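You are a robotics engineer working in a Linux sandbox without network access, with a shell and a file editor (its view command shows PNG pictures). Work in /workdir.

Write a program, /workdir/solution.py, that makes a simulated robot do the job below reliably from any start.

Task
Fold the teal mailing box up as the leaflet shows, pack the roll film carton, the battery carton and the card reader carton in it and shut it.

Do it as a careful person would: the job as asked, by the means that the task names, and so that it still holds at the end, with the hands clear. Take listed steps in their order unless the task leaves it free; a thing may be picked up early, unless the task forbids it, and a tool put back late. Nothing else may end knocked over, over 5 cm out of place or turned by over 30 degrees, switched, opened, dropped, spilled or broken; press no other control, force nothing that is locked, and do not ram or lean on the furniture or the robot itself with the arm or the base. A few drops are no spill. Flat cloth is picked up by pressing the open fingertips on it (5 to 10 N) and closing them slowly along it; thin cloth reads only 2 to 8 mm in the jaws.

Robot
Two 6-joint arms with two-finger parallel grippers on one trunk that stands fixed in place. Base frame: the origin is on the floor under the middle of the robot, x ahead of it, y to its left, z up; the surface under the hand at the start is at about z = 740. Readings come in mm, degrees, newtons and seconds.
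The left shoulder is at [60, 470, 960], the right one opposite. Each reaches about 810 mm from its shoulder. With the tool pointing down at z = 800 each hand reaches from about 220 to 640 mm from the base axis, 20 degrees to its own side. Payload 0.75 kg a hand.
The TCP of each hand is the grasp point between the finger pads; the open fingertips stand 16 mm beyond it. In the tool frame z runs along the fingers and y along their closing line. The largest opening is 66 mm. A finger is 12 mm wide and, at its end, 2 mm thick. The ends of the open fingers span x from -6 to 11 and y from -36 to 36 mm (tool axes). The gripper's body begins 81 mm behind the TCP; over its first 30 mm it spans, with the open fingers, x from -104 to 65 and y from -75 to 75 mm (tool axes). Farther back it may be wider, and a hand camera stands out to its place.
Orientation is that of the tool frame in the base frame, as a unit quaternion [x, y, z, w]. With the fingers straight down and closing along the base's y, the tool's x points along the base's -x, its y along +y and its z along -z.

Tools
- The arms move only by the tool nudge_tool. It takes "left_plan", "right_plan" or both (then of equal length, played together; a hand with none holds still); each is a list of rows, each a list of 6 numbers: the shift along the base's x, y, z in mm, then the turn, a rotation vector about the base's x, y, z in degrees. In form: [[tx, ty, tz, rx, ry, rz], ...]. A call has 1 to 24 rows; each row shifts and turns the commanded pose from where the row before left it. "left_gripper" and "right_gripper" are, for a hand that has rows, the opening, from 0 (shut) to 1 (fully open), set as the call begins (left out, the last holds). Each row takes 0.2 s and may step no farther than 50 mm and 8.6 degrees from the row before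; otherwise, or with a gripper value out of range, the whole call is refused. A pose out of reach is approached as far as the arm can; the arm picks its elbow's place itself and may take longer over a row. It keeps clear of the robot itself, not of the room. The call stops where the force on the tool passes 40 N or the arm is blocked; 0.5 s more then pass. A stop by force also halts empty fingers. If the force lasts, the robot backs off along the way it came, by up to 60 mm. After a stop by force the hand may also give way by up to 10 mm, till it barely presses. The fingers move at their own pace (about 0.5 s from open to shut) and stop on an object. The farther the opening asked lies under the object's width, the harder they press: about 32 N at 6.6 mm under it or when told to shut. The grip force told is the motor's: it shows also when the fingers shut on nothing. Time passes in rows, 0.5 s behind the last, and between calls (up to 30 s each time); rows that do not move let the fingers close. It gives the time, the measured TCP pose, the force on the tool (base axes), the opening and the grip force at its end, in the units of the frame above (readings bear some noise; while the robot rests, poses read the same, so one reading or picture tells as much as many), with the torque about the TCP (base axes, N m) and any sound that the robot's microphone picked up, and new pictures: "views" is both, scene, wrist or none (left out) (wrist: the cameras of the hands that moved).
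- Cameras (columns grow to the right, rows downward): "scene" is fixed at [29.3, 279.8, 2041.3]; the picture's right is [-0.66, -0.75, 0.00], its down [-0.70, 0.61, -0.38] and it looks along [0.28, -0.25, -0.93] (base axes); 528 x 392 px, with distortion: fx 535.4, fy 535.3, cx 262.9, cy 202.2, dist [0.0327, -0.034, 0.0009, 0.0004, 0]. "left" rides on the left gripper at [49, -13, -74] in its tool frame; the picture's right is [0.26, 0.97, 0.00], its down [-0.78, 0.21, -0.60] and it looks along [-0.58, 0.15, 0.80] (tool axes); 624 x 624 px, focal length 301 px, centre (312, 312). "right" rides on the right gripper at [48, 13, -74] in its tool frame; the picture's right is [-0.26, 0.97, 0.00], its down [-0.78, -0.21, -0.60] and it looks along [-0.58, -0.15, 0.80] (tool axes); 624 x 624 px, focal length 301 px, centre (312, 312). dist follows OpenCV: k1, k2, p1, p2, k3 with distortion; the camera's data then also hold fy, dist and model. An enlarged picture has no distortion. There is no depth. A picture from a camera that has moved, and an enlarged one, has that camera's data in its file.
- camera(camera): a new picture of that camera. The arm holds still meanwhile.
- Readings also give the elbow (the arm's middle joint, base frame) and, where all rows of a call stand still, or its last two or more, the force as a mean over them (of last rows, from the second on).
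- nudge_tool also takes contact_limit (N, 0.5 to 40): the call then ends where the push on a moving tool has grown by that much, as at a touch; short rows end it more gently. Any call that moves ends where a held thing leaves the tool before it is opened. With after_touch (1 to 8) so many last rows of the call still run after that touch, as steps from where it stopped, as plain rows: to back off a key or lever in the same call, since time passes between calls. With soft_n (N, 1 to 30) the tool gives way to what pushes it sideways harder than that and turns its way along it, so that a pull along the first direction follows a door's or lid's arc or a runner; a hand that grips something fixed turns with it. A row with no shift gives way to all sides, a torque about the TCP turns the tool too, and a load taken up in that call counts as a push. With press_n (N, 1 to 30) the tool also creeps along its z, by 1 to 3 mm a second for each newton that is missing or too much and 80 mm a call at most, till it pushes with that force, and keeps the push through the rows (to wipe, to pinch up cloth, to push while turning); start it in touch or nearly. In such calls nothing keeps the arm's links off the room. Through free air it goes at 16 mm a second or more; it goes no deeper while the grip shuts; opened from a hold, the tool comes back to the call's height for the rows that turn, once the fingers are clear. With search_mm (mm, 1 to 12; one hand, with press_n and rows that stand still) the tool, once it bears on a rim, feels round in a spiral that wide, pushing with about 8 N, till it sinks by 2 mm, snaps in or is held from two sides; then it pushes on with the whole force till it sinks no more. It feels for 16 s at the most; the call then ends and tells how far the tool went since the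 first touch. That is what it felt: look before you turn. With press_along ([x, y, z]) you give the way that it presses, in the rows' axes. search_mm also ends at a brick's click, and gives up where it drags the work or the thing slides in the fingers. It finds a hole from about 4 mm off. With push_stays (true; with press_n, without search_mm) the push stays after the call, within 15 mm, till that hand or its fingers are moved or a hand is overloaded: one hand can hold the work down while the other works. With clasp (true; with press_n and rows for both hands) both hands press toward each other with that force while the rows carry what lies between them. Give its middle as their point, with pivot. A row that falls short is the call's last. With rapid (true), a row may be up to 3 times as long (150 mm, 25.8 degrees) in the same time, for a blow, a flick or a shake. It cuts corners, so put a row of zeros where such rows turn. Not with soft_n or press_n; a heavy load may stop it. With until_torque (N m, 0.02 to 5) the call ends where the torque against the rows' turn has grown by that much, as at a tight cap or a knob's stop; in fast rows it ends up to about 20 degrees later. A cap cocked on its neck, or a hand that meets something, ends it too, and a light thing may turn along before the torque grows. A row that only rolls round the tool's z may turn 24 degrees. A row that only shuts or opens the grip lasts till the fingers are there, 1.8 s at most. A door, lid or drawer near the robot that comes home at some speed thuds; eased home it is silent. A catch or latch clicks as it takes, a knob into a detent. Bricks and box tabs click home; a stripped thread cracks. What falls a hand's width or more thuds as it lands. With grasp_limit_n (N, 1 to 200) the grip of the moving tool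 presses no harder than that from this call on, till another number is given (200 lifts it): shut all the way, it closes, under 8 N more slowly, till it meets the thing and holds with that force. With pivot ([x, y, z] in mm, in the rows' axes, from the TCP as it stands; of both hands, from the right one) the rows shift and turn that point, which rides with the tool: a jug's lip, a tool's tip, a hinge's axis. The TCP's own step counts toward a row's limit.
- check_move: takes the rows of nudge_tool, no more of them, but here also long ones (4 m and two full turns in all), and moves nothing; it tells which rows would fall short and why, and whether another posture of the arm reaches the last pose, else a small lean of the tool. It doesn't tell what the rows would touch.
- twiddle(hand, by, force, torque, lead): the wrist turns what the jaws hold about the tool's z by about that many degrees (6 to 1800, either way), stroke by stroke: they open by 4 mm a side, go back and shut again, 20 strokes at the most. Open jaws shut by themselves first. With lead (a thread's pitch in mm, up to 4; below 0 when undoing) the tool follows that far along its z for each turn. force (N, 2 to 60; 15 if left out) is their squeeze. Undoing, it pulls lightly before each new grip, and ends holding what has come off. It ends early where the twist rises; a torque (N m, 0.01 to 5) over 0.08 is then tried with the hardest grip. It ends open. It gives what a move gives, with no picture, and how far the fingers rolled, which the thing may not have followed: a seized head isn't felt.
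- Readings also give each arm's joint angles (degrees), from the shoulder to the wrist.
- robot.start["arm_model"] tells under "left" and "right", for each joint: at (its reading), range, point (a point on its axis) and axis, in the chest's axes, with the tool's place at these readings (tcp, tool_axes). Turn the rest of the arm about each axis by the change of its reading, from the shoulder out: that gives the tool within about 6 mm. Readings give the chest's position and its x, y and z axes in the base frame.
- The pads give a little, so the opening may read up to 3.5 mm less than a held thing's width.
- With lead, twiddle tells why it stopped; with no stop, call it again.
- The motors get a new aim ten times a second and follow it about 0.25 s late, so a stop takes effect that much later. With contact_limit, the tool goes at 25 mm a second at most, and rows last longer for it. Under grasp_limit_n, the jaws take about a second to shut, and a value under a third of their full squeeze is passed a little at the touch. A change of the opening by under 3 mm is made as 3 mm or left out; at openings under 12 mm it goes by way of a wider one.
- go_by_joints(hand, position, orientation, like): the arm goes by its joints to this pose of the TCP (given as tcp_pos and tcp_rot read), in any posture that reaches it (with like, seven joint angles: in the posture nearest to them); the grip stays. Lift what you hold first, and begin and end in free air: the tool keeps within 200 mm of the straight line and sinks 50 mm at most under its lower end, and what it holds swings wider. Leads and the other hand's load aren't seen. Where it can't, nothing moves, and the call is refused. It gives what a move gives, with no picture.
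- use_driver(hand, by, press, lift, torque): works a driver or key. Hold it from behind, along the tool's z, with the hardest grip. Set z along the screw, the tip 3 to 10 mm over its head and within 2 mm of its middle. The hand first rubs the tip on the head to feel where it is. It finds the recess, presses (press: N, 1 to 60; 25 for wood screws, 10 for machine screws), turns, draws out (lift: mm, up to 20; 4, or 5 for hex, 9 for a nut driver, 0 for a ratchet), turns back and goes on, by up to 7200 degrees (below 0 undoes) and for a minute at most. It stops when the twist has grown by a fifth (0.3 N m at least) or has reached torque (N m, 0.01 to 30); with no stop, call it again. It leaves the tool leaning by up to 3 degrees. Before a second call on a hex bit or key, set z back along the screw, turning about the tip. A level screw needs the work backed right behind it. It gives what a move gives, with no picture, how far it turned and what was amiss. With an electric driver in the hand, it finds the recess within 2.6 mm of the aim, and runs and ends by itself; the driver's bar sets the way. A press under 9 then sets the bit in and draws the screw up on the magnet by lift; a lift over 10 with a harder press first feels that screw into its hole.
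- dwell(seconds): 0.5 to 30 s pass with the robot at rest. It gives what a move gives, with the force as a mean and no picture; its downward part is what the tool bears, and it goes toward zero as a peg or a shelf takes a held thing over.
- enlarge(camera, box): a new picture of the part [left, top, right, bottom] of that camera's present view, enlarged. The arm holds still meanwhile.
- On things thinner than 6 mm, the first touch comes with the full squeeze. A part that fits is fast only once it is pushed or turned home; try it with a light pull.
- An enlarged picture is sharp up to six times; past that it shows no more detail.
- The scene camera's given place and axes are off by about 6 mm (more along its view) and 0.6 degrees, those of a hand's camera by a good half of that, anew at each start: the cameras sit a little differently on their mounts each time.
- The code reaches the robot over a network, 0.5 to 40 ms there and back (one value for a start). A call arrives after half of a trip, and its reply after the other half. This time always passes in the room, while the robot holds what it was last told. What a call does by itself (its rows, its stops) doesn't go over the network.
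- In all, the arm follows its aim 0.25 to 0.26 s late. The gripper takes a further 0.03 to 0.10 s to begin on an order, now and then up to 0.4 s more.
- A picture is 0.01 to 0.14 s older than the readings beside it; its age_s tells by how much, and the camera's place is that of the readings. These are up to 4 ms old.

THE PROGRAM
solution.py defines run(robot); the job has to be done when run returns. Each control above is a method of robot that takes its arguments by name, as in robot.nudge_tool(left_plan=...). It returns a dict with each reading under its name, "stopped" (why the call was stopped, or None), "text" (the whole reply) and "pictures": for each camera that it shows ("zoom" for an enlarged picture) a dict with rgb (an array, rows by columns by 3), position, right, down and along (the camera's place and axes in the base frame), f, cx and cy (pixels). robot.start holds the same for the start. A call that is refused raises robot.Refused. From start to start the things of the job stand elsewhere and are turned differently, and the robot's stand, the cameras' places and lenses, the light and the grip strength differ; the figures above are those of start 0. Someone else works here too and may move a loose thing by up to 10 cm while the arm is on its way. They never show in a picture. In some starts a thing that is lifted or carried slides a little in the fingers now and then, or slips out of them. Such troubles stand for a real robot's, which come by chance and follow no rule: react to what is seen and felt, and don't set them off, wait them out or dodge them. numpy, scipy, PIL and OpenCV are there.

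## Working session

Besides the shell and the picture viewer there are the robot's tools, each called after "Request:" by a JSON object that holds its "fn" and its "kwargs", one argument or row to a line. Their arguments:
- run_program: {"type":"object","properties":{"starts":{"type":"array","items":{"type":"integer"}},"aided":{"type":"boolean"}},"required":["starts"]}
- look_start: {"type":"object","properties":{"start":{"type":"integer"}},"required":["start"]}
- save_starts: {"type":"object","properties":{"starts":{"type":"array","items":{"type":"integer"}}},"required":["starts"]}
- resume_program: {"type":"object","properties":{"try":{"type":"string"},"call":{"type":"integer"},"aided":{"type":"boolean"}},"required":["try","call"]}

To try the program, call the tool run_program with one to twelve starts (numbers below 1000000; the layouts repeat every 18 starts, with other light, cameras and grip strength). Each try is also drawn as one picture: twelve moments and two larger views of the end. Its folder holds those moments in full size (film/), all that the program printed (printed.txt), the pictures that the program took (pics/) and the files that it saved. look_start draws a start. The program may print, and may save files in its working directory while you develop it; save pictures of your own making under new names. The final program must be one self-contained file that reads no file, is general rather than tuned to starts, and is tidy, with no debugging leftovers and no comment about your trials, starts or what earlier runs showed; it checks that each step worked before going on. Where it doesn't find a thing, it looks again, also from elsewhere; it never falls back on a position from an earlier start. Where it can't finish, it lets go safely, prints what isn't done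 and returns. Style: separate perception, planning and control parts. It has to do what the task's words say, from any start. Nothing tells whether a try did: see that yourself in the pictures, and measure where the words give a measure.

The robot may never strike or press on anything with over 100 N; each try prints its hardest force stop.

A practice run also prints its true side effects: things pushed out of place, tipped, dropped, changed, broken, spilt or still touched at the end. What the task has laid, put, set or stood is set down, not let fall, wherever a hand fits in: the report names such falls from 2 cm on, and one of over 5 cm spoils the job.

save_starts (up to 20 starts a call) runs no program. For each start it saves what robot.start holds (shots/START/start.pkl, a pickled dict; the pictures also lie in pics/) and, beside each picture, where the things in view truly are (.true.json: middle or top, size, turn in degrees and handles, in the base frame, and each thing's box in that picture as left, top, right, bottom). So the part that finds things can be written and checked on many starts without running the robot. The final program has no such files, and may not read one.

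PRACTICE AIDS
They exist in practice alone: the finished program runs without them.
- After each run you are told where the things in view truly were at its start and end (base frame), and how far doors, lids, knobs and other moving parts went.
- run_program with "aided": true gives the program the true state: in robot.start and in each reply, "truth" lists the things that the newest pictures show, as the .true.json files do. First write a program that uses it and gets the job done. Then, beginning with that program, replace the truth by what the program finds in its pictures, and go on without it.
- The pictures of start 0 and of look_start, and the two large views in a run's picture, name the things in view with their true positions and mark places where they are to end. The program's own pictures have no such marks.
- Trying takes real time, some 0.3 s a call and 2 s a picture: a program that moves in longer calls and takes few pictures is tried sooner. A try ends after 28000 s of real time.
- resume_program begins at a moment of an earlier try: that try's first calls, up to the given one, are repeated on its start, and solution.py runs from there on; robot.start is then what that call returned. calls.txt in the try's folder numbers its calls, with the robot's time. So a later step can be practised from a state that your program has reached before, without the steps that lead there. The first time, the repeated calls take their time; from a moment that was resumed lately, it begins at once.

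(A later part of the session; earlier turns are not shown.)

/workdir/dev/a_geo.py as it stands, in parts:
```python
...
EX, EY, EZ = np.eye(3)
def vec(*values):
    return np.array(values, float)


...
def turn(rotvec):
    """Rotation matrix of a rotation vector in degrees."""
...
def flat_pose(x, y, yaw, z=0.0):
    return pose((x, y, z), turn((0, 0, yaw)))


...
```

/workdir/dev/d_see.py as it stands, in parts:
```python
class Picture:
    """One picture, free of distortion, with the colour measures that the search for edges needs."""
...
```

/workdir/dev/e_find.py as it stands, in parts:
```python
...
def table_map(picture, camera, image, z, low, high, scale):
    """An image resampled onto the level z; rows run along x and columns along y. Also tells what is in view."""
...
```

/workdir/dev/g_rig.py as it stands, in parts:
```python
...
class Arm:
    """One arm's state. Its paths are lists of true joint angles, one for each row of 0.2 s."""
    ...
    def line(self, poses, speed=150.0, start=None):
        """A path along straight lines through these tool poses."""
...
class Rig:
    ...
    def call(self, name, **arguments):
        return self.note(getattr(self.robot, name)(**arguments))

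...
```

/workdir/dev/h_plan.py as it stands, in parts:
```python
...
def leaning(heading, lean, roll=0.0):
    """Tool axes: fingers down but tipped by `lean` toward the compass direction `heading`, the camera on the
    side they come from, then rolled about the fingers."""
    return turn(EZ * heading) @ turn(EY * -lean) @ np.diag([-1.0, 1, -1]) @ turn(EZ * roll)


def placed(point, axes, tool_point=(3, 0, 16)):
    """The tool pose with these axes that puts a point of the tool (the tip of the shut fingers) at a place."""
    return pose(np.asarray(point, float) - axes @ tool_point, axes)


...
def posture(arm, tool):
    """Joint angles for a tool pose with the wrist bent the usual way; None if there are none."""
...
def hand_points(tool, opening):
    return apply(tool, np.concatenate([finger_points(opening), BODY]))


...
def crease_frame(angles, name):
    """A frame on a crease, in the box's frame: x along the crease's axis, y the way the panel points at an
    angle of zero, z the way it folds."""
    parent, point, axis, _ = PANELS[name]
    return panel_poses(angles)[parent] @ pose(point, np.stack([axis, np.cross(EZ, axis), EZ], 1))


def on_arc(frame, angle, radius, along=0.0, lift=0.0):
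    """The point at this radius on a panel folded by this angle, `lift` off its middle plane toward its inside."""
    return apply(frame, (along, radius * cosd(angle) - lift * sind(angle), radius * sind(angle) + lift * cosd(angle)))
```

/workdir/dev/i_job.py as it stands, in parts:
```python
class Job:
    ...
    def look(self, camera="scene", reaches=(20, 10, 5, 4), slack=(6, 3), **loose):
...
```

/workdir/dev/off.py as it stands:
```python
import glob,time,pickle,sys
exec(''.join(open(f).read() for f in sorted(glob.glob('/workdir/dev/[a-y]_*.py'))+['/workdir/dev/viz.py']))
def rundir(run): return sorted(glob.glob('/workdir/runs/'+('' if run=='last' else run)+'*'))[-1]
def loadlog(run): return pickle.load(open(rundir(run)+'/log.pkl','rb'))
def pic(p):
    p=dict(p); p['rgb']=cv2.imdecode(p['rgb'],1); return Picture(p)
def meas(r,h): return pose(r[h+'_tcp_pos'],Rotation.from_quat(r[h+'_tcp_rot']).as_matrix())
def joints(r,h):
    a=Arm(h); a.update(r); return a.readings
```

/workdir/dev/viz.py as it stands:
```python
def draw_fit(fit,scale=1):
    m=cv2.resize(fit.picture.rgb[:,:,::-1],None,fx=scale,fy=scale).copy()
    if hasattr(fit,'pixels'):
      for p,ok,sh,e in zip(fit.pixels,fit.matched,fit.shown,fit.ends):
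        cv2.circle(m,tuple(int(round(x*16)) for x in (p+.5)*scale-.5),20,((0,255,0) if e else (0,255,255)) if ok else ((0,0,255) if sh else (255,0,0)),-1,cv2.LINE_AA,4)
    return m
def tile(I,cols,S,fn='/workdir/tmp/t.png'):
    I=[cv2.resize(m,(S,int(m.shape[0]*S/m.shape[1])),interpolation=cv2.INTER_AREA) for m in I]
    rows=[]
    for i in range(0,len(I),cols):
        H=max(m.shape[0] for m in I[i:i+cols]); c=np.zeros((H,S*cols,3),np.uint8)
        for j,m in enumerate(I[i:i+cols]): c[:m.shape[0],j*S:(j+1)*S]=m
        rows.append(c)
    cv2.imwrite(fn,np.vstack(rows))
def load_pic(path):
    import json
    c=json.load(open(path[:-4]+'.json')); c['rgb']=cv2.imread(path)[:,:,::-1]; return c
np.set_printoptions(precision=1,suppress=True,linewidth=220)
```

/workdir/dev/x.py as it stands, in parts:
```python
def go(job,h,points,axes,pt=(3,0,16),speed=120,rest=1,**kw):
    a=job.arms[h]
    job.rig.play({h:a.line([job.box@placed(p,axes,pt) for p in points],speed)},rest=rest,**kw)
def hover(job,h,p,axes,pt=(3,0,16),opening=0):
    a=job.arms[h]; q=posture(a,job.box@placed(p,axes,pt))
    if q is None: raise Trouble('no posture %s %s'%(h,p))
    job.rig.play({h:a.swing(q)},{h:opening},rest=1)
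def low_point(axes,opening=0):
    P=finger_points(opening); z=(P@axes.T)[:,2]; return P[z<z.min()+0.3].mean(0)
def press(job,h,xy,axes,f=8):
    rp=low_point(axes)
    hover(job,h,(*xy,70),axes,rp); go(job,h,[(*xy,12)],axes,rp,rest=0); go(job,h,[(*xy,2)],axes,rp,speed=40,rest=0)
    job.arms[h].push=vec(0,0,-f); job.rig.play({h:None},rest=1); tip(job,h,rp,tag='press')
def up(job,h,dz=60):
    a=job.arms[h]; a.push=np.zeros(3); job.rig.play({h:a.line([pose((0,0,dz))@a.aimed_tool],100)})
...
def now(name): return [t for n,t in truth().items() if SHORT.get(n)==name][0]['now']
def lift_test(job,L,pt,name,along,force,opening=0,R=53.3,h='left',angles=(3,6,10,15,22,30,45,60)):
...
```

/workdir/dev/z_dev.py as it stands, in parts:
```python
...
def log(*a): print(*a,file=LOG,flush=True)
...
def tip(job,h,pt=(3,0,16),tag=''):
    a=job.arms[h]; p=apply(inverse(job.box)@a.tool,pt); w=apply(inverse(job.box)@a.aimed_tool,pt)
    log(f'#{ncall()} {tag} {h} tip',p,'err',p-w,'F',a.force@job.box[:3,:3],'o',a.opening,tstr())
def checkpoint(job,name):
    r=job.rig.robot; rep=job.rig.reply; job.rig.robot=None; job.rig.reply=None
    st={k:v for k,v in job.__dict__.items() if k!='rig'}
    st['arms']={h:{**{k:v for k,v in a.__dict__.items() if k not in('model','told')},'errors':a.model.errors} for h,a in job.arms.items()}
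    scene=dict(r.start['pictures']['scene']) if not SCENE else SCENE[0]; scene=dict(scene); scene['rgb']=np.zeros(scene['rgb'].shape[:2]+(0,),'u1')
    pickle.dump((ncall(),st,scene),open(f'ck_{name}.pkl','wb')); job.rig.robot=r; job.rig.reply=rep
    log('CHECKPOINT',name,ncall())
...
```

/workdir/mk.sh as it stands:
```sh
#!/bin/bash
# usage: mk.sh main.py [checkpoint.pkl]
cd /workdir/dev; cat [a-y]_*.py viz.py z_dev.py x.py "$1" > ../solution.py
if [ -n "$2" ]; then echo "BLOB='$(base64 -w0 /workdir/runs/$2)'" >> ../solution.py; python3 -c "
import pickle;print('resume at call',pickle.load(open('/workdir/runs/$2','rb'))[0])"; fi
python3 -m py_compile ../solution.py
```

```bash
cd /workdir; cat > dev/e5.py <<'E'
def main(job):
    up(job,'right'); press(job,'right',(45,-35),leaning(80,28,90),20); job.look()
    L=turn(EY*12)@leaning(-90,25,180); log(L); s=np.sign(L[0,1]); pt=vec(low_point(L,40)[0],20*s,16)
    F=lift_test(job,L,pt,'sideR',5,10,40)
    if now('sideR')<20: return
    job.angles['sideR']=60; job.look(sideR=20)
    for target in (80,):
        go(job,'left',[on_arc(F,a,42,5,-1.5) for a in range(70,target+1,10)],L,pt,speed=50); tip(job,'left',pt,tag=target)
        go(job,'left',[on_arc(F,a,42,5,-1.5) for a in range(target-10,19,-10)],L,pt,speed=80); tip(job,'left',pt,tag='back')
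        job.rig.call('dwell',seconds=3); tip(job,'left',pt,tag='3s')
    checkpoint(job,'up')
E
./mk.sh e5.py 008_start5/ck_near.pkl; cat > tmp/l3.py <<'E'
exec(open('dev/off.py').read())
box=flat_pose(312,81,0,740)
R=box@placed((45,-35,0),leaning(80,28,90)); print(posture(Arm('right'),R)); B=hand_points(R,0)
for L in (turn(EY*12)@leaning(-90,25,180),):
  print(L)
  for p in [(145,-5,80),(145,-5,0),(110,-5,40),(93,-5,40)]:
    T=box@placed(p,L,(3,20*np.sign(L[0,1]),16)); print(posture(Arm('left'),T)); A=hand_points(T,40); print(A[A[:,0].argmax()],np.linalg.norm(A[:,None]-B[None],axis=2).min())
E
python3 tmp/l3.py
```

```text
resume at call 31
[55.8 48.7 78.8 23.6 28.7 47.4]
[[ 0.1 -1.  -0.2]
 [-0.9 -0.  -0.4]
 [ 0.4  0.2 -0.9]]
[ 35.7  41.7  74.   30.9  62.1 114.2]
[535.1 109.6 918.2] 28.000775622630748
[ 35.7  50.2  74.8  34.   54.2 108.3]
[535.1 109.6 838.2] 32.594166596844154
[ 38.1  41.   84.3  34.3  52.8 110.1]
[500.1 109.6 878.2] 15.798696264706093
[ 39.4  38.9  88.5  35.3  50.6 109.7]
[483.1 109.6 878.2] 13.908585409711545
```

Request:
{"fn": "resume_program", "kwargs": {
  "try": "008_start5",
  "call": 31,
  "aided": true
}}

```text
start 5: the program ran to its end; ended at 100 s after 19 calls; force stops 0; side effects: order box is still touched; picture: runs/010_start5/film.png
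truly, at the start (base frame, mm): teal mailing box middle [352.0, 77.0, 741.0], turned -2.0 degrees; roll film carton middle [536.0, -252.0, 762.0], turned 82.0 degrees; teal mailing box inside top [352.0, 79.0, 743.0], turned -2.0 degrees; battery carton middle [453.0, -230.0, 759.0], turned 73.0 degrees; card reader carton middle [369.0, -217.0, 758.0], turned 81.0 degrees; teal mailing box front wall middle [348.0, -21.0, 741.0], turned to -0.0 degrees (shut 90.0, open 0.0); teal mailing box wall top middle [347.0, -51.0, 741.0], turned to -0.0 degrees (shut 90.0, open 0.0); teal mailing box left side middle [239.0, 82.0, 741.0], turned to -0.0 degrees (shut 90.0, open 0.0); teal mailing box right side middle [465.0, 73.0, 741.0], turned to -0.0 degrees (shut 90.0, open 0.0); teal mailing box back wall middle [356.0, 176.0, 741.0], turned to -0.0 degrees (shut 90.0, open 0.0); teal mailing box inner wall middle [345.0, -80.0, 741.0], turned to -0.0 degrees (shut 90.0, open 0.0); teal mailing box left front ear middle [235.0, -15.0, 741.0], turned to -0.0 degrees (shut 90.0, open 0.0); teal mailing box right front ear middle [461.0, -25.0, 741.0], turned to -0.0 degrees (shut 90.0, open 0.0); teal mailing box left back ear middle [243.0, 180.0, 741.0], turned to 0.0 degrees (shut 90.0, open 0.0); teal mailing box right back ear middle [469.0, 170.0, 741.0], turned to 0.0 degrees (shut 90.0, open 0.0); mail order leaflet middle [633.0, 101.0, 873.0], turned -103.0 degrees
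truly, at the end (base frame, mm): teal mailing box middle [305.0, 73.0, 741.0], turned 1.0 degrees; roll film carton middle [536.0, -252.0, 762.0], turned 82.0 degrees; teal mailing box inside top [305.0, 75.0, 743.0], turned 1.0 degrees; battery carton middle [453.0, -230.0, 759.0], turned 73.0 degrees; card reader carton middle [369.0, -217.0, 758.0], turned 81.0 degrees; teal mailing box right side middle [418.0, 75.0, 742.0], turned to 1.2 degrees (shut 90.0, open 0.0); teal mailing box front wall middle [307.0, -25.0, 742.0], turned to 0.1 degrees (shut 90.0, open 0.0); teal mailing box right front ear middle [420.0, -22.0, 742.0], turned to 0.0 degrees (shut 90.0, open 0.0); teal mailing box wall top middle [307.0, -55.0, 742.0], turned to 0.0 degrees (shut 90.0, open 0.0); teal mailing box right back ear middle [416.0, 173.0, 742.0], turned to 0.2 degrees (shut 90.0, open 0.0); teal mailing box inner wall middle [308.0, -84.0, 742.0], turned to 0.0 degrees (shut 90.0, open 0.0); teal mailing box back wall middle [303.0, 172.0, 741.0], turned to 0.0 degrees (shut 90.0, open 0.0); teal mailing box left side middle [192.0, 71.0, 742.0], turned to 0.1 degrees (shut 90.0, open 0.0); teal mailing box left front ear middle [194.0, -26.0, 742.0], turned to 0.0 degrees (shut 90.0, open 0.0); teal mailing box right lid wing middle [403.0, 270.0, 742.0], turned to 0.1 degrees (shut 90.0, open 0.0); teal mailing box left back ear middle [190.0, 169.0, 742.0], turned to 0.2 degrees (shut 90.0, open 0.0)
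truly, parts that move: teal mailing box front wall turns from 90 (shut) to 0 (open) degrees: -0 at the start, -0 to 0.1 on the way, 0.1 at the end; teal mailing box wall top turns from 90 (shut) to 0 (open) degrees: -0 at the start, -0 to -0 on the way, 0 at the end; teal mailing box left side turns from 90 (shut) to 0 (open) degrees: -0 at the start, -0 to 0.1 on the way, 0.1 at the end; teal mailing box right side turns from 90 (shut) to 0 (open) degrees: -0 at the start, -0 to 14.6 on the way, 1.2 at the end; teal mailing box back wall turns from 90 (shut) to 0 (open) degrees: -0 at the start, -0 to -0 on the way, 0 at the end; teal mailing box inner wall turns from 90 (shut) to 0 (open) degrees: -0 at the start, -0 to -0 on the way, 0 at the end; teal mailing box left front ear turns from 90 (shut) to 0 (open) degrees: -0 at the start, -0 to -0 on the way, 0 at the end; teal mailing box right front ear turns from 90 (shut) to 0 (open) degrees: -0 at the start, -0 to -0 on the way, 0 at the end
```

```bash
cd /workdir; cat runs/010_start5/log.txt | cut -c1-260
```

```text
#36 press right tip [ 44.9 -35.5   3.8] err [-0.1 -0.5  1.8] F [ 5.7  9.5 17.8] o 0.0 TRUE [310.0, 75.0, 741.0]-1.0/0 
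#37 fit scene share 0.96 n 321 box [313.7  79.1 739.5] -0.5  TRUE [310.0, 75.0, 741.0]-1.0/0 
[[ 0.1 -1.  -0.2]
 [-0.9 -0.  -0.4]
 [ 0.4  0.2 -0.9]]
#41 down left tip [143.8  -5.1   0.7] err [ 1.  -0.1  1.7] F [-1.3  4.1  7.4] o 39.6 TRUE [310.0, 75.0, 741.0]-1.0/0 
#43 0 left tip [137.3  -5.4   1.3] err [-2.5 -0.4  1.3] F [13.7 -4.6  3.8] o 42.0 TRUE [309.0, 74.0, 741.0]-1.0/0 
#44 3 left tip [135.7  -4.3   3. ] err [-4.1  0.7  0.2] F [16.8 -6.3 -6.5] o 41.8 TRUE [308.0, 74.0, 741.0]0.0/0 sideR=2
#45 6 left tip [135.4  -4.2   4.2] err [-4.3  0.8 -1.4] F [16.3 -7.4 -6.9] o 41.8 TRUE [308.0, 74.0, 741.0]0.0/0 sideR=4
#46 10 left tip [134.8  -3.9   7.8] err [-4.4  1.1 -1.4] F [17.9 -8.1 -6.4] o 42.0 TRUE [307.0, 74.0, 741.0]0.0/0 sideR=7
#47 15 left tip [134.   -3.5  10.4] err [-4.4  1.5 -3.4] F [18.3 -9.2 -6.8] o 42.0 TRUE [307.0, 74.0, 741.0]0.0/0 sideR=10
#48 22 left tip [132.2  -2.5  14.5] err [-4.2  2.5 -5.5] F [16.5 -7.6 -7.6] o 42.0 TRUE [305.0, 73.0, 741.0]1.0/0 sideR=15
#49 30 left tip [118.1  -5.   17.1] err [-15.3   0.   -9.7] F [10.4 -7.7 -5.5] o 40.0 TRUE [305.0, 73.0, 741.0]1.0/0 
real s 40
```

```bash
cd /workdir
cat > dev/e5.py <<'E'
def scoop(job,L,pt,name,along,force,down,R=53.3,h='left',angles=(5,10,15,22,30,45,60)):
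    F=crease_frame(job.angles,name); a=job.arms[h]; a.push=np.zeros(3); B=job.box[:3,:3]
    go(job,h,[on_arc(F,0,R+8,along,25),on_arc(F,0,R+4,along,8)],L,pt,rest=0)
    go(job,h,[on_arc(F,0,R+3,along,-2.5)],L,pt,speed=30); tip(job,h,pt,tag='down')
    a.push=vec(0,0,-down); go(job,h,[on_arc(F,0,R,along,-2.5)],L,pt,speed=30,rest=0)
    a.push=vec(0,0,-down)-B@F[:3,1]*(force+down*.7); go(job,h,[on_arc(F,0,R,along,-2.5)],L,pt,rest=2); tip(job,h,pt,tag='in')
    for a0 in angles:
        a.push=-B@F[:3,1]*force
        go(job,h,[on_arc(F,a0,R,along,-1.5)],L,pt,speed=30); tip(job,h,pt,tag=a0)
        if a0>=10 and now(name)<a0/4: break
    a.push=np.zeros(3); log('angle',now(name))
    return F
def main(job):
    up(job,'right'); press(job,'right',(45,-35),leaning(80,28,90),25); job.look(); checkpoint(job,'held')
    L=turn(EY*12)@leaning(-90,25,180); log(L); s=np.sign(L[0,1]); pt=vec(low_point(L,40)[0],20*s,16)
    hover(job,'left',(150,-5,60),L,pt,40)
    for k in range(3):
        F=scoop(job,L,pt,'sideR',5,8,6)
        if now('sideR')>20: break
        job.look()
    else: return
    job.angles['sideR']=60; job.look(sideR=20)
    for target in (80,):
        go(job,'left',[on_arc(F,a,42,5,-1.5) for a in range(70,target+1,10)],L,pt,speed=50); tip(job,'left',pt,tag=target)
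        checkpoint(job,'up')
        go(job,'left',[on_arc(F,a,42,5,-1.5) for a in range(target-10,19,-10)],L,pt,speed=80); tip(job,'left',pt,tag='back')
        job.rig.call('dwell',seconds=3); tip(job,'left',pt,tag='3s')
E
./mk.sh e5.py 008_start5/ck_near.pkl
```

```text
resume at call 31
```

Request:
{"fn": "resume_program", "kwargs": {
  "try": "008_start5",
  "call": 31,
  "aided": true
}}

```text
start 5: the program ran to its end; ended at 117 s after 32 calls; force stops 0; side effects: order box is still touched; picture: runs/011_start5/film.png
truly, at the start (base frame, mm): teal mailing box middle [352.0, 77.0, 741.0], turned -2.0 degrees; roll film carton middle [536.0, -252.0, 762.0], turned 82.0 degrees; teal mailing box inside top [352.0, 79.0, 743.0], turned -2.0 degrees; battery carton middle [453.0, -230.0, 759.0], turned 73.0 degrees; card reader carton middle [369.0, -217.0, 758.0], turned 81.0 degrees; teal mailing box front wall middle [348.0, -21.0, 741.0], turned to -0.0 degrees (shut 90.0, open 0.0); teal mailing box wall top middle [347.0, -51.0, 741.0], turned to -0.0 degrees (shut 90.0, open 0.0); teal mailing box left side middle [239.0, 82.0, 741.0], turned to -0.0 degrees (shut 90.0, open 0.0); teal mailing box right side middle [465.0, 73.0, 741.0], turned to -0.0 degrees (shut 90.0, open 0.0); teal mailing box back wall middle [356.0, 176.0, 741.0], turned to -0.0 degrees (shut 90.0, open 0.0); teal mailing box inner wall middle [345.0, -80.0, 741.0], turned to -0.0 degrees (shut 90.0, open 0.0); teal mailing box left front ear middle [235.0, -15.0, 741.0], turned to -0.0 degrees (shut 90.0, open 0.0); teal mailing box right front ear middle [461.0, -25.0, 741.0], turned to -0.0 degrees (shut 90.0, open 0.0); teal mailing box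 left back ear middle [243.0, 180.0, 741.0], turned to 0.0 degrees (shut 90.0, open 0.0); teal mailing box right back ear middle [469.0, 170.0, 741.0], turned to 0.0 degrees (shut 90.0, open 0.0); mail order leaflet middle [633.0, 101.0, 873.0], turned -103.0 degrees
truly, at the end (base frame, mm): teal mailing box middle [308.0, 73.0, 741.0], turned -1.0 degrees; roll film carton middle [536.0, -252.0, 762.0], turned 82.0 degrees; teal mailing box inside top [308.0, 75.0, 743.0], turned -1.0 degrees; battery carton middle [453.0, -230.0, 759.0], turned 73.0 degrees; card reader carton middle [369.0, -217.0, 758.0], turned 81.0 degrees; teal mailing box right side middle [416.0, 72.0, 756.0], turned to 33.8 degrees (shut 90.0, open 0.0); teal mailing box front wall middle [307.0, -25.0, 741.0], turned to 0.0 degrees (shut 90.0, open 0.0); teal mailing box right front ear middle [415.0, -25.0, 756.0], turned to 0.0 degrees (shut 90.0, open 0.0); teal mailing box right back ear middle [417.0, 170.0, 756.0], turned to 0.1 degrees (shut 90.0, open 0.0); teal mailing box wall top middle [307.0, -55.0, 742.0], turned to 0.0 degrees (shut 90.0, open 0.0); teal mailing box inner wall middle [306.0, -84.0, 742.0], turned to 0.0 degrees (shut 90.0, open 0.0); teal mailing box back wall middle [309.0, 172.0, 741.0], turned to 0.0 degrees (shut 90.0, open 0.0); teal mailing box left side middle [195.0, 75.0, 742.0], turned to 0.0 degrees (shut 90.0, open 0.0); teal mailing box left front ear middle [194.0, -23.0, 742.0], turned to 0.0 degrees (shut 90.0, open 0.0); teal mailing box right lid wing middle [412.0, 267.0, 742.0], turned to 0.1 degrees (shut 90.0, open 0.0); mail order leaflet middle [633.0, 101.0, 873.0], turned -103.0 degrees
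truly, parts that move: teal mailing box front wall turns from 90 (shut) to 0 (open) degrees: -0 at the start, -0 to -0 on the way, 0 at the end; teal mailing box wall top turns from 90 (shut) to 0 (open) degrees: -0 at the start, -0 to -0 on the way, 0 at the end; teal mailing box left side turns from 90 (shut) to 0 (open) degrees: -0 at the start, -0 to 0.1 on the way, 0 at the end; teal mailing box right side turns from 90 (shut) to 0 (open) degrees: -0 at the start, -0 to 72.1 on the way, 33.8 at the end; teal mailing box back wall turns from 90 (shut) to 0 (open) degrees: -0 at the start, -0 to -0 on the way, 0 at the end; teal mailing box inner wall turns from 90 (shut) to 0 (open) degrees: -0 at the start, -0 to -0 on the way, 0 at the end; teal mailing box left front ear turns from 90 (shut) to 0 (open) degrees: -0 at the start, -0 to -0 on the way, 0 at the end; teal mailing box right front ear turns from 90 (shut) to 0 (open) degrees: -0 at the start, -0 to -0 on the way, 0 at the end
```

```bash
cd /workdir; cat runs/011_start5/log.txt | cut -c1-260
```

```text
#36 press right tip [ 44.6 -36.2   3.7] err [-0.4 -1.2  1.7] F [ 2.5  4.1 23.7] o 0.0 TRUE [310.0, 75.0, 741.0]-1.0/0 
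#37 fit scene share 0.94 n 317 box [313.6  79.  739.5] -0.5  TRUE [310.0, 75.0, 741.0]-1.0/0 
CHECKPOINT held 37
[[ 0.1 -1.  -0.2]
 [-0.9 -0.  -0.4]
 [ 0.4  0.2 -0.9]]
#41 down left tip [144.3  -5.    0.7] err [ 1.5 -0.   1.7] F [1.3 1.2 6.3] o 39.6 TRUE [310.0, 75.0, 741.0]-1.0/0 
#43 in left tip [140.3  -4.4   1.6] err [0.5 0.6 2.6] F [18.7 -6.1  9.2] o 42.0 TRUE [310.0, 75.0, 741.0]-1.0/0 
#44 5 left tip [138.   -4.    3.1] err [-1.8  1.  -1.6] F [ 5.1 -0.8 -6.6] o 41.2 TRUE [310.0, 74.0, 741.0]-1.0/0 sideR=2
#45 10 left tip [137.2  -3.9   9.1] err [-2.1  1.1 -0.1] F [17.7 -8.6 -6.4] o 41.8 TRUE [309.0, 74.0, 741.0]-1.0/0 sideR=8
#46 15 left tip [135.9  -3.6  12.4] err [-2.5  1.4 -1.5] F [13.  -5.5 -7.4] o 42.0 TRUE [309.0, 74.0, 741.0]-1.0/0 sideR=12
#47 22 left tip [126.5  -7.2  18.3] err [-10.   -2.2  -1.8] F [ 8.8 -7.1 -5.1] o 40.0 TRUE [309.0, 74.0, 741.0]-1.0/0 sideR=2
angle 2.4
#48 fit scene share 0.88 n 266 box [312.5  78.  739.5] -0.2  TRUE [309.0, 74.0, 741.0]-1.0/0 sideR=2
#50 down left tip [144.2  -4.4   1.3] err [1.4 0.6 2.3] F [-1.   2.6  6.3] o 39.6 TRUE [309.0, 74.0, 741.0]-1.0/0 sideR=2
#52 in left tip [139.9  -3.4   1.3] err [0.1 1.6 2.3] F [16.3 -5.4  8.8] o 42.0 TRUE [309.0, 74.0, 741.0]-1.0/0 sideR=2
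#53 5 left tip [138.6  -3.2   3.9] err [-1.1  1.8 -0.7] F [11.6 -4.5 -6.4] o 40.8 TRUE [309.0, 74.0, 741.0]-1.0/0 sideR=5
#54 10 left tip [136.9  -3.5  10.4] err [-2.3  1.5  1.1] F [15.9 -7.9 -6.6] o 41.6 TRUE [309.0, 74.0, 741.0]-1.0/0 sideR=12
#55 15 left tip [135.9  -3.   13.2] err [-2.5  2.  -0.7] F [14.9 -8.1 -7.4] o 41.6 TRUE [308.0, 74.0, 741.0]-1.0/0 sideR=15
#56 22 left tip [134.3  -2.8  18.4] err [-2.1  2.2 -1.7] F [17.9 -7.8 -6.9] o 41.6 TRUE [308.0, 74.0, 741.0]-1.0/0 sideR=21
#57 30 left tip [131.4  -3.   25.4] err [-2.   2.  -1.4] F [16.2 -8.3 -5.7] o 41.6 TRUE [308.0, 74.0, 741.0]-1.0/0 sideR=30
#58 45 left tip [123.6  -3.   36.3] err [-1.7  2.  -1.8] F [14.  -6.5 -5.7] o 41.2 TRUE [308.0, 74.0, 741.0]0.0/0 sideR=44
#59 60 left tip [110.3  -3.2  46.8] err [-4.1  1.8 -0.1] F [14.  -6.2 -1.9] o 40.8 TRUE [308.0, 74.0, 741.0]-1.0/0 sideR=63
angle 62.9
#60 fit scene share 0.81 n 252 box [311.5  77.4 739.5] -0.1 sideR=63 TRUE [308.0, 74.0, 741.0]-1.0/0 sideR=63
#61 80 left tip [103.1  -3.   47.5] err [7.9 2.  4.9] F [12.2 -6.5 -1.4] o 40.8 TRUE [308.0, 74.0, 741.0]-1.0/0 sideR=72
CHECKPOINT up 61
#62 back left tip [128.8  -5.3  14.6] err [ 2.3 -0.3  0.1] F [-6.4  4.8  2.3] o 40.0 TRUE [308.0, 74.0, 741.0]-1.0/0 sideR=34
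#63 3s left tip [129.1  -5.5  14.2] err [ 2.6 -0.5 -0.2] F [-4.3  4.1  2.3] o 40.0 TRUE [308.0, 73.0, 741.0]-1.0/0 sideR=34
real s 80
```

```bash
cd /workdir
cat > dev/e5.py <<'E'
def main(job):
    L=turn(EY*12)@leaning(-90,25,180); s=np.sign(L[0,1]); pt=vec(low_point(L,40)[0],20*s,16)
    F=crease_frame(job.angles,'sideR'); a=job.arms['left']; B=job.box[:3,:3]
    def arc(a0,a1,r=44,**kw): go(job,'left',[on_arc(F,x,r,5,-1.5) for x in np.linspace(a0,a1,int(abs(a1-a0)/10)+2)[1:]],L,pt,speed=80,**kw)
    arc(80,25); tip(job,'left',pt,tag='rel')
    up(job,'right'); press(job,'right',(0,-90),leaning(70,20,90),25)
    for target,hold in ((100,0),(100,5),(120,0),(120,0),(140,0),(140,10),(160,0),(175,0)):
        arc(25,target); tip(job,'left',pt,tag=target); top=now('sideR')
        if hold: job.rig.call('dwell',seconds=hold); top=now('sideR')
        arc(target,25); r0=now('sideR'); job.rig.call('dwell',seconds=4); log('RESULT',top,hold,r0,now('sideR'))
    job.rig.call('dwell',seconds=30); log(now('sideR'))
    job.angles['sideR']=now('sideR'); job.look(sideR=10)
E
./mk.sh e5.py 011_start5/ck_up.pkl
```

```text
resume at call 61
```

Request:
{"fn": "resume_program", "kwargs": {
  "try": "011_start5",
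  "call": 61,
  "aided": true
}}

```text
start 5: the program ran to its end; ended at 251 s after 34 calls; force stops 0; side effects: order box front is still touched; order box right side is still touched; picture: runs/012_start5/film.png
truly, at the start (base frame, mm): teal mailing box middle [352.0, 77.0, 741.0], turned -2.0 degrees; roll film carton middle [536.0, -252.0, 762.0], turned 82.0 degrees; teal mailing box inside top [352.0, 79.0, 743.0], turned -2.0 degrees; battery carton middle [453.0, -230.0, 759.0], turned 73.0 degrees; card reader carton middle [369.0, -217.0, 758.0], turned 81.0 degrees; teal mailing box front wall middle [348.0, -21.0, 741.0], turned to -0.0 degrees (shut 90.0, open 0.0); teal mailing box wall top middle [347.0, -51.0, 741.0], turned to -0.0 degrees (shut 90.0, open 0.0); teal mailing box left side middle [239.0, 82.0, 741.0], turned to -0.0 degrees (shut 90.0, open 0.0); teal mailing box right side middle [465.0, 73.0, 741.0], turned to -0.0 degrees (shut 90.0, open 0.0); teal mailing box back wall middle [356.0, 176.0, 741.0], turned to -0.0 degrees (shut 90.0, open 0.0); teal mailing box inner wall middle [345.0, -80.0, 741.0], turned to -0.0 degrees (shut 90.0, open 0.0); teal mailing box left front ear middle [235.0, -15.0, 741.0], turned to -0.0 degrees (shut 90.0, open 0.0); teal mailing box right front ear middle [461.0, -25.0, 741.0], turned to -0.0 degrees (shut 90.0, open 0.0); teal mailing box left back ear middle [243.0, 180.0, 741.0], turned to 0.0 degrees (shut 90.0, open 0.0); teal mailing box right back ear middle [469.0, 170.0, 741.0], turned to 0.0 degrees (shut 90.0, open 0.0); mail order leaflet middle [633.0, 101.0, 873.0], turned -103.0 degrees
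truly, at the end (base frame, mm): teal mailing box middle [304.0, 69.0, 742.0], turned -1.0 degrees; roll film carton middle [536.0, -252.0, 762.0], turned 82.0 degrees; teal mailing box inside top [304.0, 70.0, 743.0], turned -1.0 degrees; battery carton middle [453.0, -230.0, 759.0], turned 73.0 degrees; card reader carton middle [369.0, -217.0, 758.0], turned 81.0 degrees; teal mailing box front wall middle [304.0, -29.0, 741.0], turned to 0.1 degrees (shut 90.0, open 0.0); teal mailing box right side middle [400.0, 68.0, 767.0], turned to 69.1 degrees (shut 90.0, open 0.0); teal mailing box wall top middle [303.0, -59.0, 741.0], turned to 0.2 degrees (shut 90.0, open 0.0); teal mailing box inner wall middle [303.0, -89.0, 742.0], turned to -0.0 degrees (shut 90.0, open 0.0); teal mailing box right back ear middle [402.0, 165.0, 766.0], turned to -1.0 degrees (shut 90.0, open 0.0); teal mailing box right front ear middle [400.0, -30.0, 766.0], turned to -1.0 degrees (shut 90.0, open 0.0); teal mailing box left front ear middle [191.0, -28.0, 742.0], turned to 1.2 degrees (shut 90.0, open 0.0); teal mailing box left side middle [191.0, 70.0, 742.0], turned to 0.0 degrees (shut 90.0, open 0.0); teal mailing box back wall middle [305.0, 167.0, 742.0], turned to -0.2 degrees (shut 90.0, open 0.0); teal mailing box right lid wing middle [408.0, 262.0, 742.0], turned to 0.1 degrees (shut 90.0, open 0.0); mail order leaflet middle [633.0, 101.0, 873.0], turned -103.0 degrees
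truly, parts that move: teal mailing box front wall turns from 90 (shut) to 0 (open) degrees: -0 at the start, -0 to 0.7 on the way, 0.1 at the end; teal mailing box wall top turns from 90 (shut) to 0 (open) degrees: -0 at the start, -0 to 0.2 on the way, 0.2 at the end; teal mailing box left side turns from 90 (shut) to 0 (open) degrees: -0 at the start, -0 to 0.1 on the way, 0 at the end; teal mailing box right side turns from 90 (shut) to 0 (open) degrees: -0 at the start, -0 to 140.4 on the way, 69.1 at the end; teal mailing box back wall turns from 90 (shut) to 0 (open) degrees: -0 at the start, -1 to -0 on the way, -0.2 at the end; teal mailing box inner wall turns from 90 (shut) to 0 (open) degrees: -0 at the start, -0 to -0 on the way, -0 at the end; teal mailing box left front ear turns from 90 (shut) to 0 (open) degrees: -0 at the start, -0 to 1.3 on the way, 1.2 at the end; teal mailing box right front ear turns from 90 (shut) to 0 (open) degrees: -0 at the start, -6.6 to -0 on the way, -1 at the end
```

```bash
cd /workdir; cat runs/012_start5/log.txt | cut -c1-260
```

```text
#62 rel left tip [128.9  -4.8  19.3] err [1.9 0.2 0.6] F [-6.2  6.1  4. ] o 40.0 TRUE [308.0, 74.0, 741.0]-1.0/0 sideR=34
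#67 press right tip [ -1.6 -90.    3.5] err [-1.6 -0.   1.5] F [ 3.7  5.  20.7] o 0.0 TRUE [306.0, 70.0, 742.0]-1.0/0 sideR=34
#68 100 left tip [85.8 -3.4 45.1] err [ 5.5  1.6 -0. ] F [12.1 -8.2 -5.8] o 40.8 TRUE [306.0, 70.0, 742.0]-1.0/0 sideR=90
RESULT 90.4 0 43.9 43.9
#71 100 left tip [85.3 -3.5 46.1] err [4.9 1.5 1. ] F [11.5 -8.6 -4.5] o 40.8 TRUE [306.0, 70.0, 742.0]-1.0/0 sideR=90
RESULT 91.2 5 51.7 51.7
#75 120 left tip [73.1 -3.3 44. ] err [7.3 1.7 3.6] F [11.5 -7.4 -2.5] o 40.4 TRUE [305.0, 70.0, 742.0]-1.0/0 sideR=106
RESULT 106.4 0 55.5 55.5
#78 120 left tip [72.4 -3.3 44.5] err [6.6 1.7 4.1] F [11.  -6.4 -2.3] o 40.4 TRUE [305.0, 69.0, 741.0]-1.0/0 sideR=107
RESULT 106.8 0 57.3 57.3
#81 140 left tip [59.2 -4.1 34.4] err [5.4 0.9 3.5] F [ 2.9 -1.3  7.2] o 40.2 TRUE [305.0, 69.0, 741.0]-1.0/0 sideR=129
RESULT 129.3 0 64.9 64.9
#84 140 left tip [59.3 -4.1 34.2] err [5.6 0.9 3.3] F [ 3.3 -0.6  6.1] o 40.2 TRUE [305.0, 69.0, 741.0]-1.0/0 sideR=129
RESULT 133.1 10 72.7 71.3
#88 160 left tip [56.2 -5.  28. ] err [10.5 -0.  10.1] F [ 4.5  0.6 12.3] o 40.0 TRUE [305.0, 69.0, 741.0]-1.0/0 sideR=138 earFR=-4 earBR=-3
RESULT 138.3 0 76.1 73.9
#91 175 left tip [58.  -7.  24.9] err [15.2 -2.  18.1] F [ 5.9  2.8 17.5] o 39.8 TRUE [305.0, 69.0, 741.0]-1.0/0 sideR=140 earFR=-7 earBR=-6
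RESULT 140.4 0 72.2 71.0
69.1
#95 fit scene share 0.82 n 270 box [308.2  72.6 739.5] -0.2 sideR=69 TRUE [304.0, 69.0, 742.0]-1.0/0 sideR=69
real s 237
```

```bash
cd /workdir
python3 - <<'E'
exec(open('dev/off.py').read())
I=[]
for s in range(18):
    p=Picture(load_pic(f'shots/{s}/pics/000_scene.png'))
    m=np.stack([table_map(p,p.told_pose,p.rgb[:,:,c],740,(100,-450),(760,700),2.0)[0] for c in (2,1,0)],-1).astype('u1')[::-1,::-1].copy()
    for x in (200,500,600): cv2.line(m,(0,(760-x)//2),(600,(760-x)//2),(0,0,255),1)
    for y in (-50,500): cv2.line(m,((700-y)//2,0),((700-y)//2,400),(255,0,0),1)
    cv2.putText(m,str(s),(5,20),0,0.7,(0,0,255),2); I.append(m)
tile(I,3,575)
E
```

```text
(no output)
```

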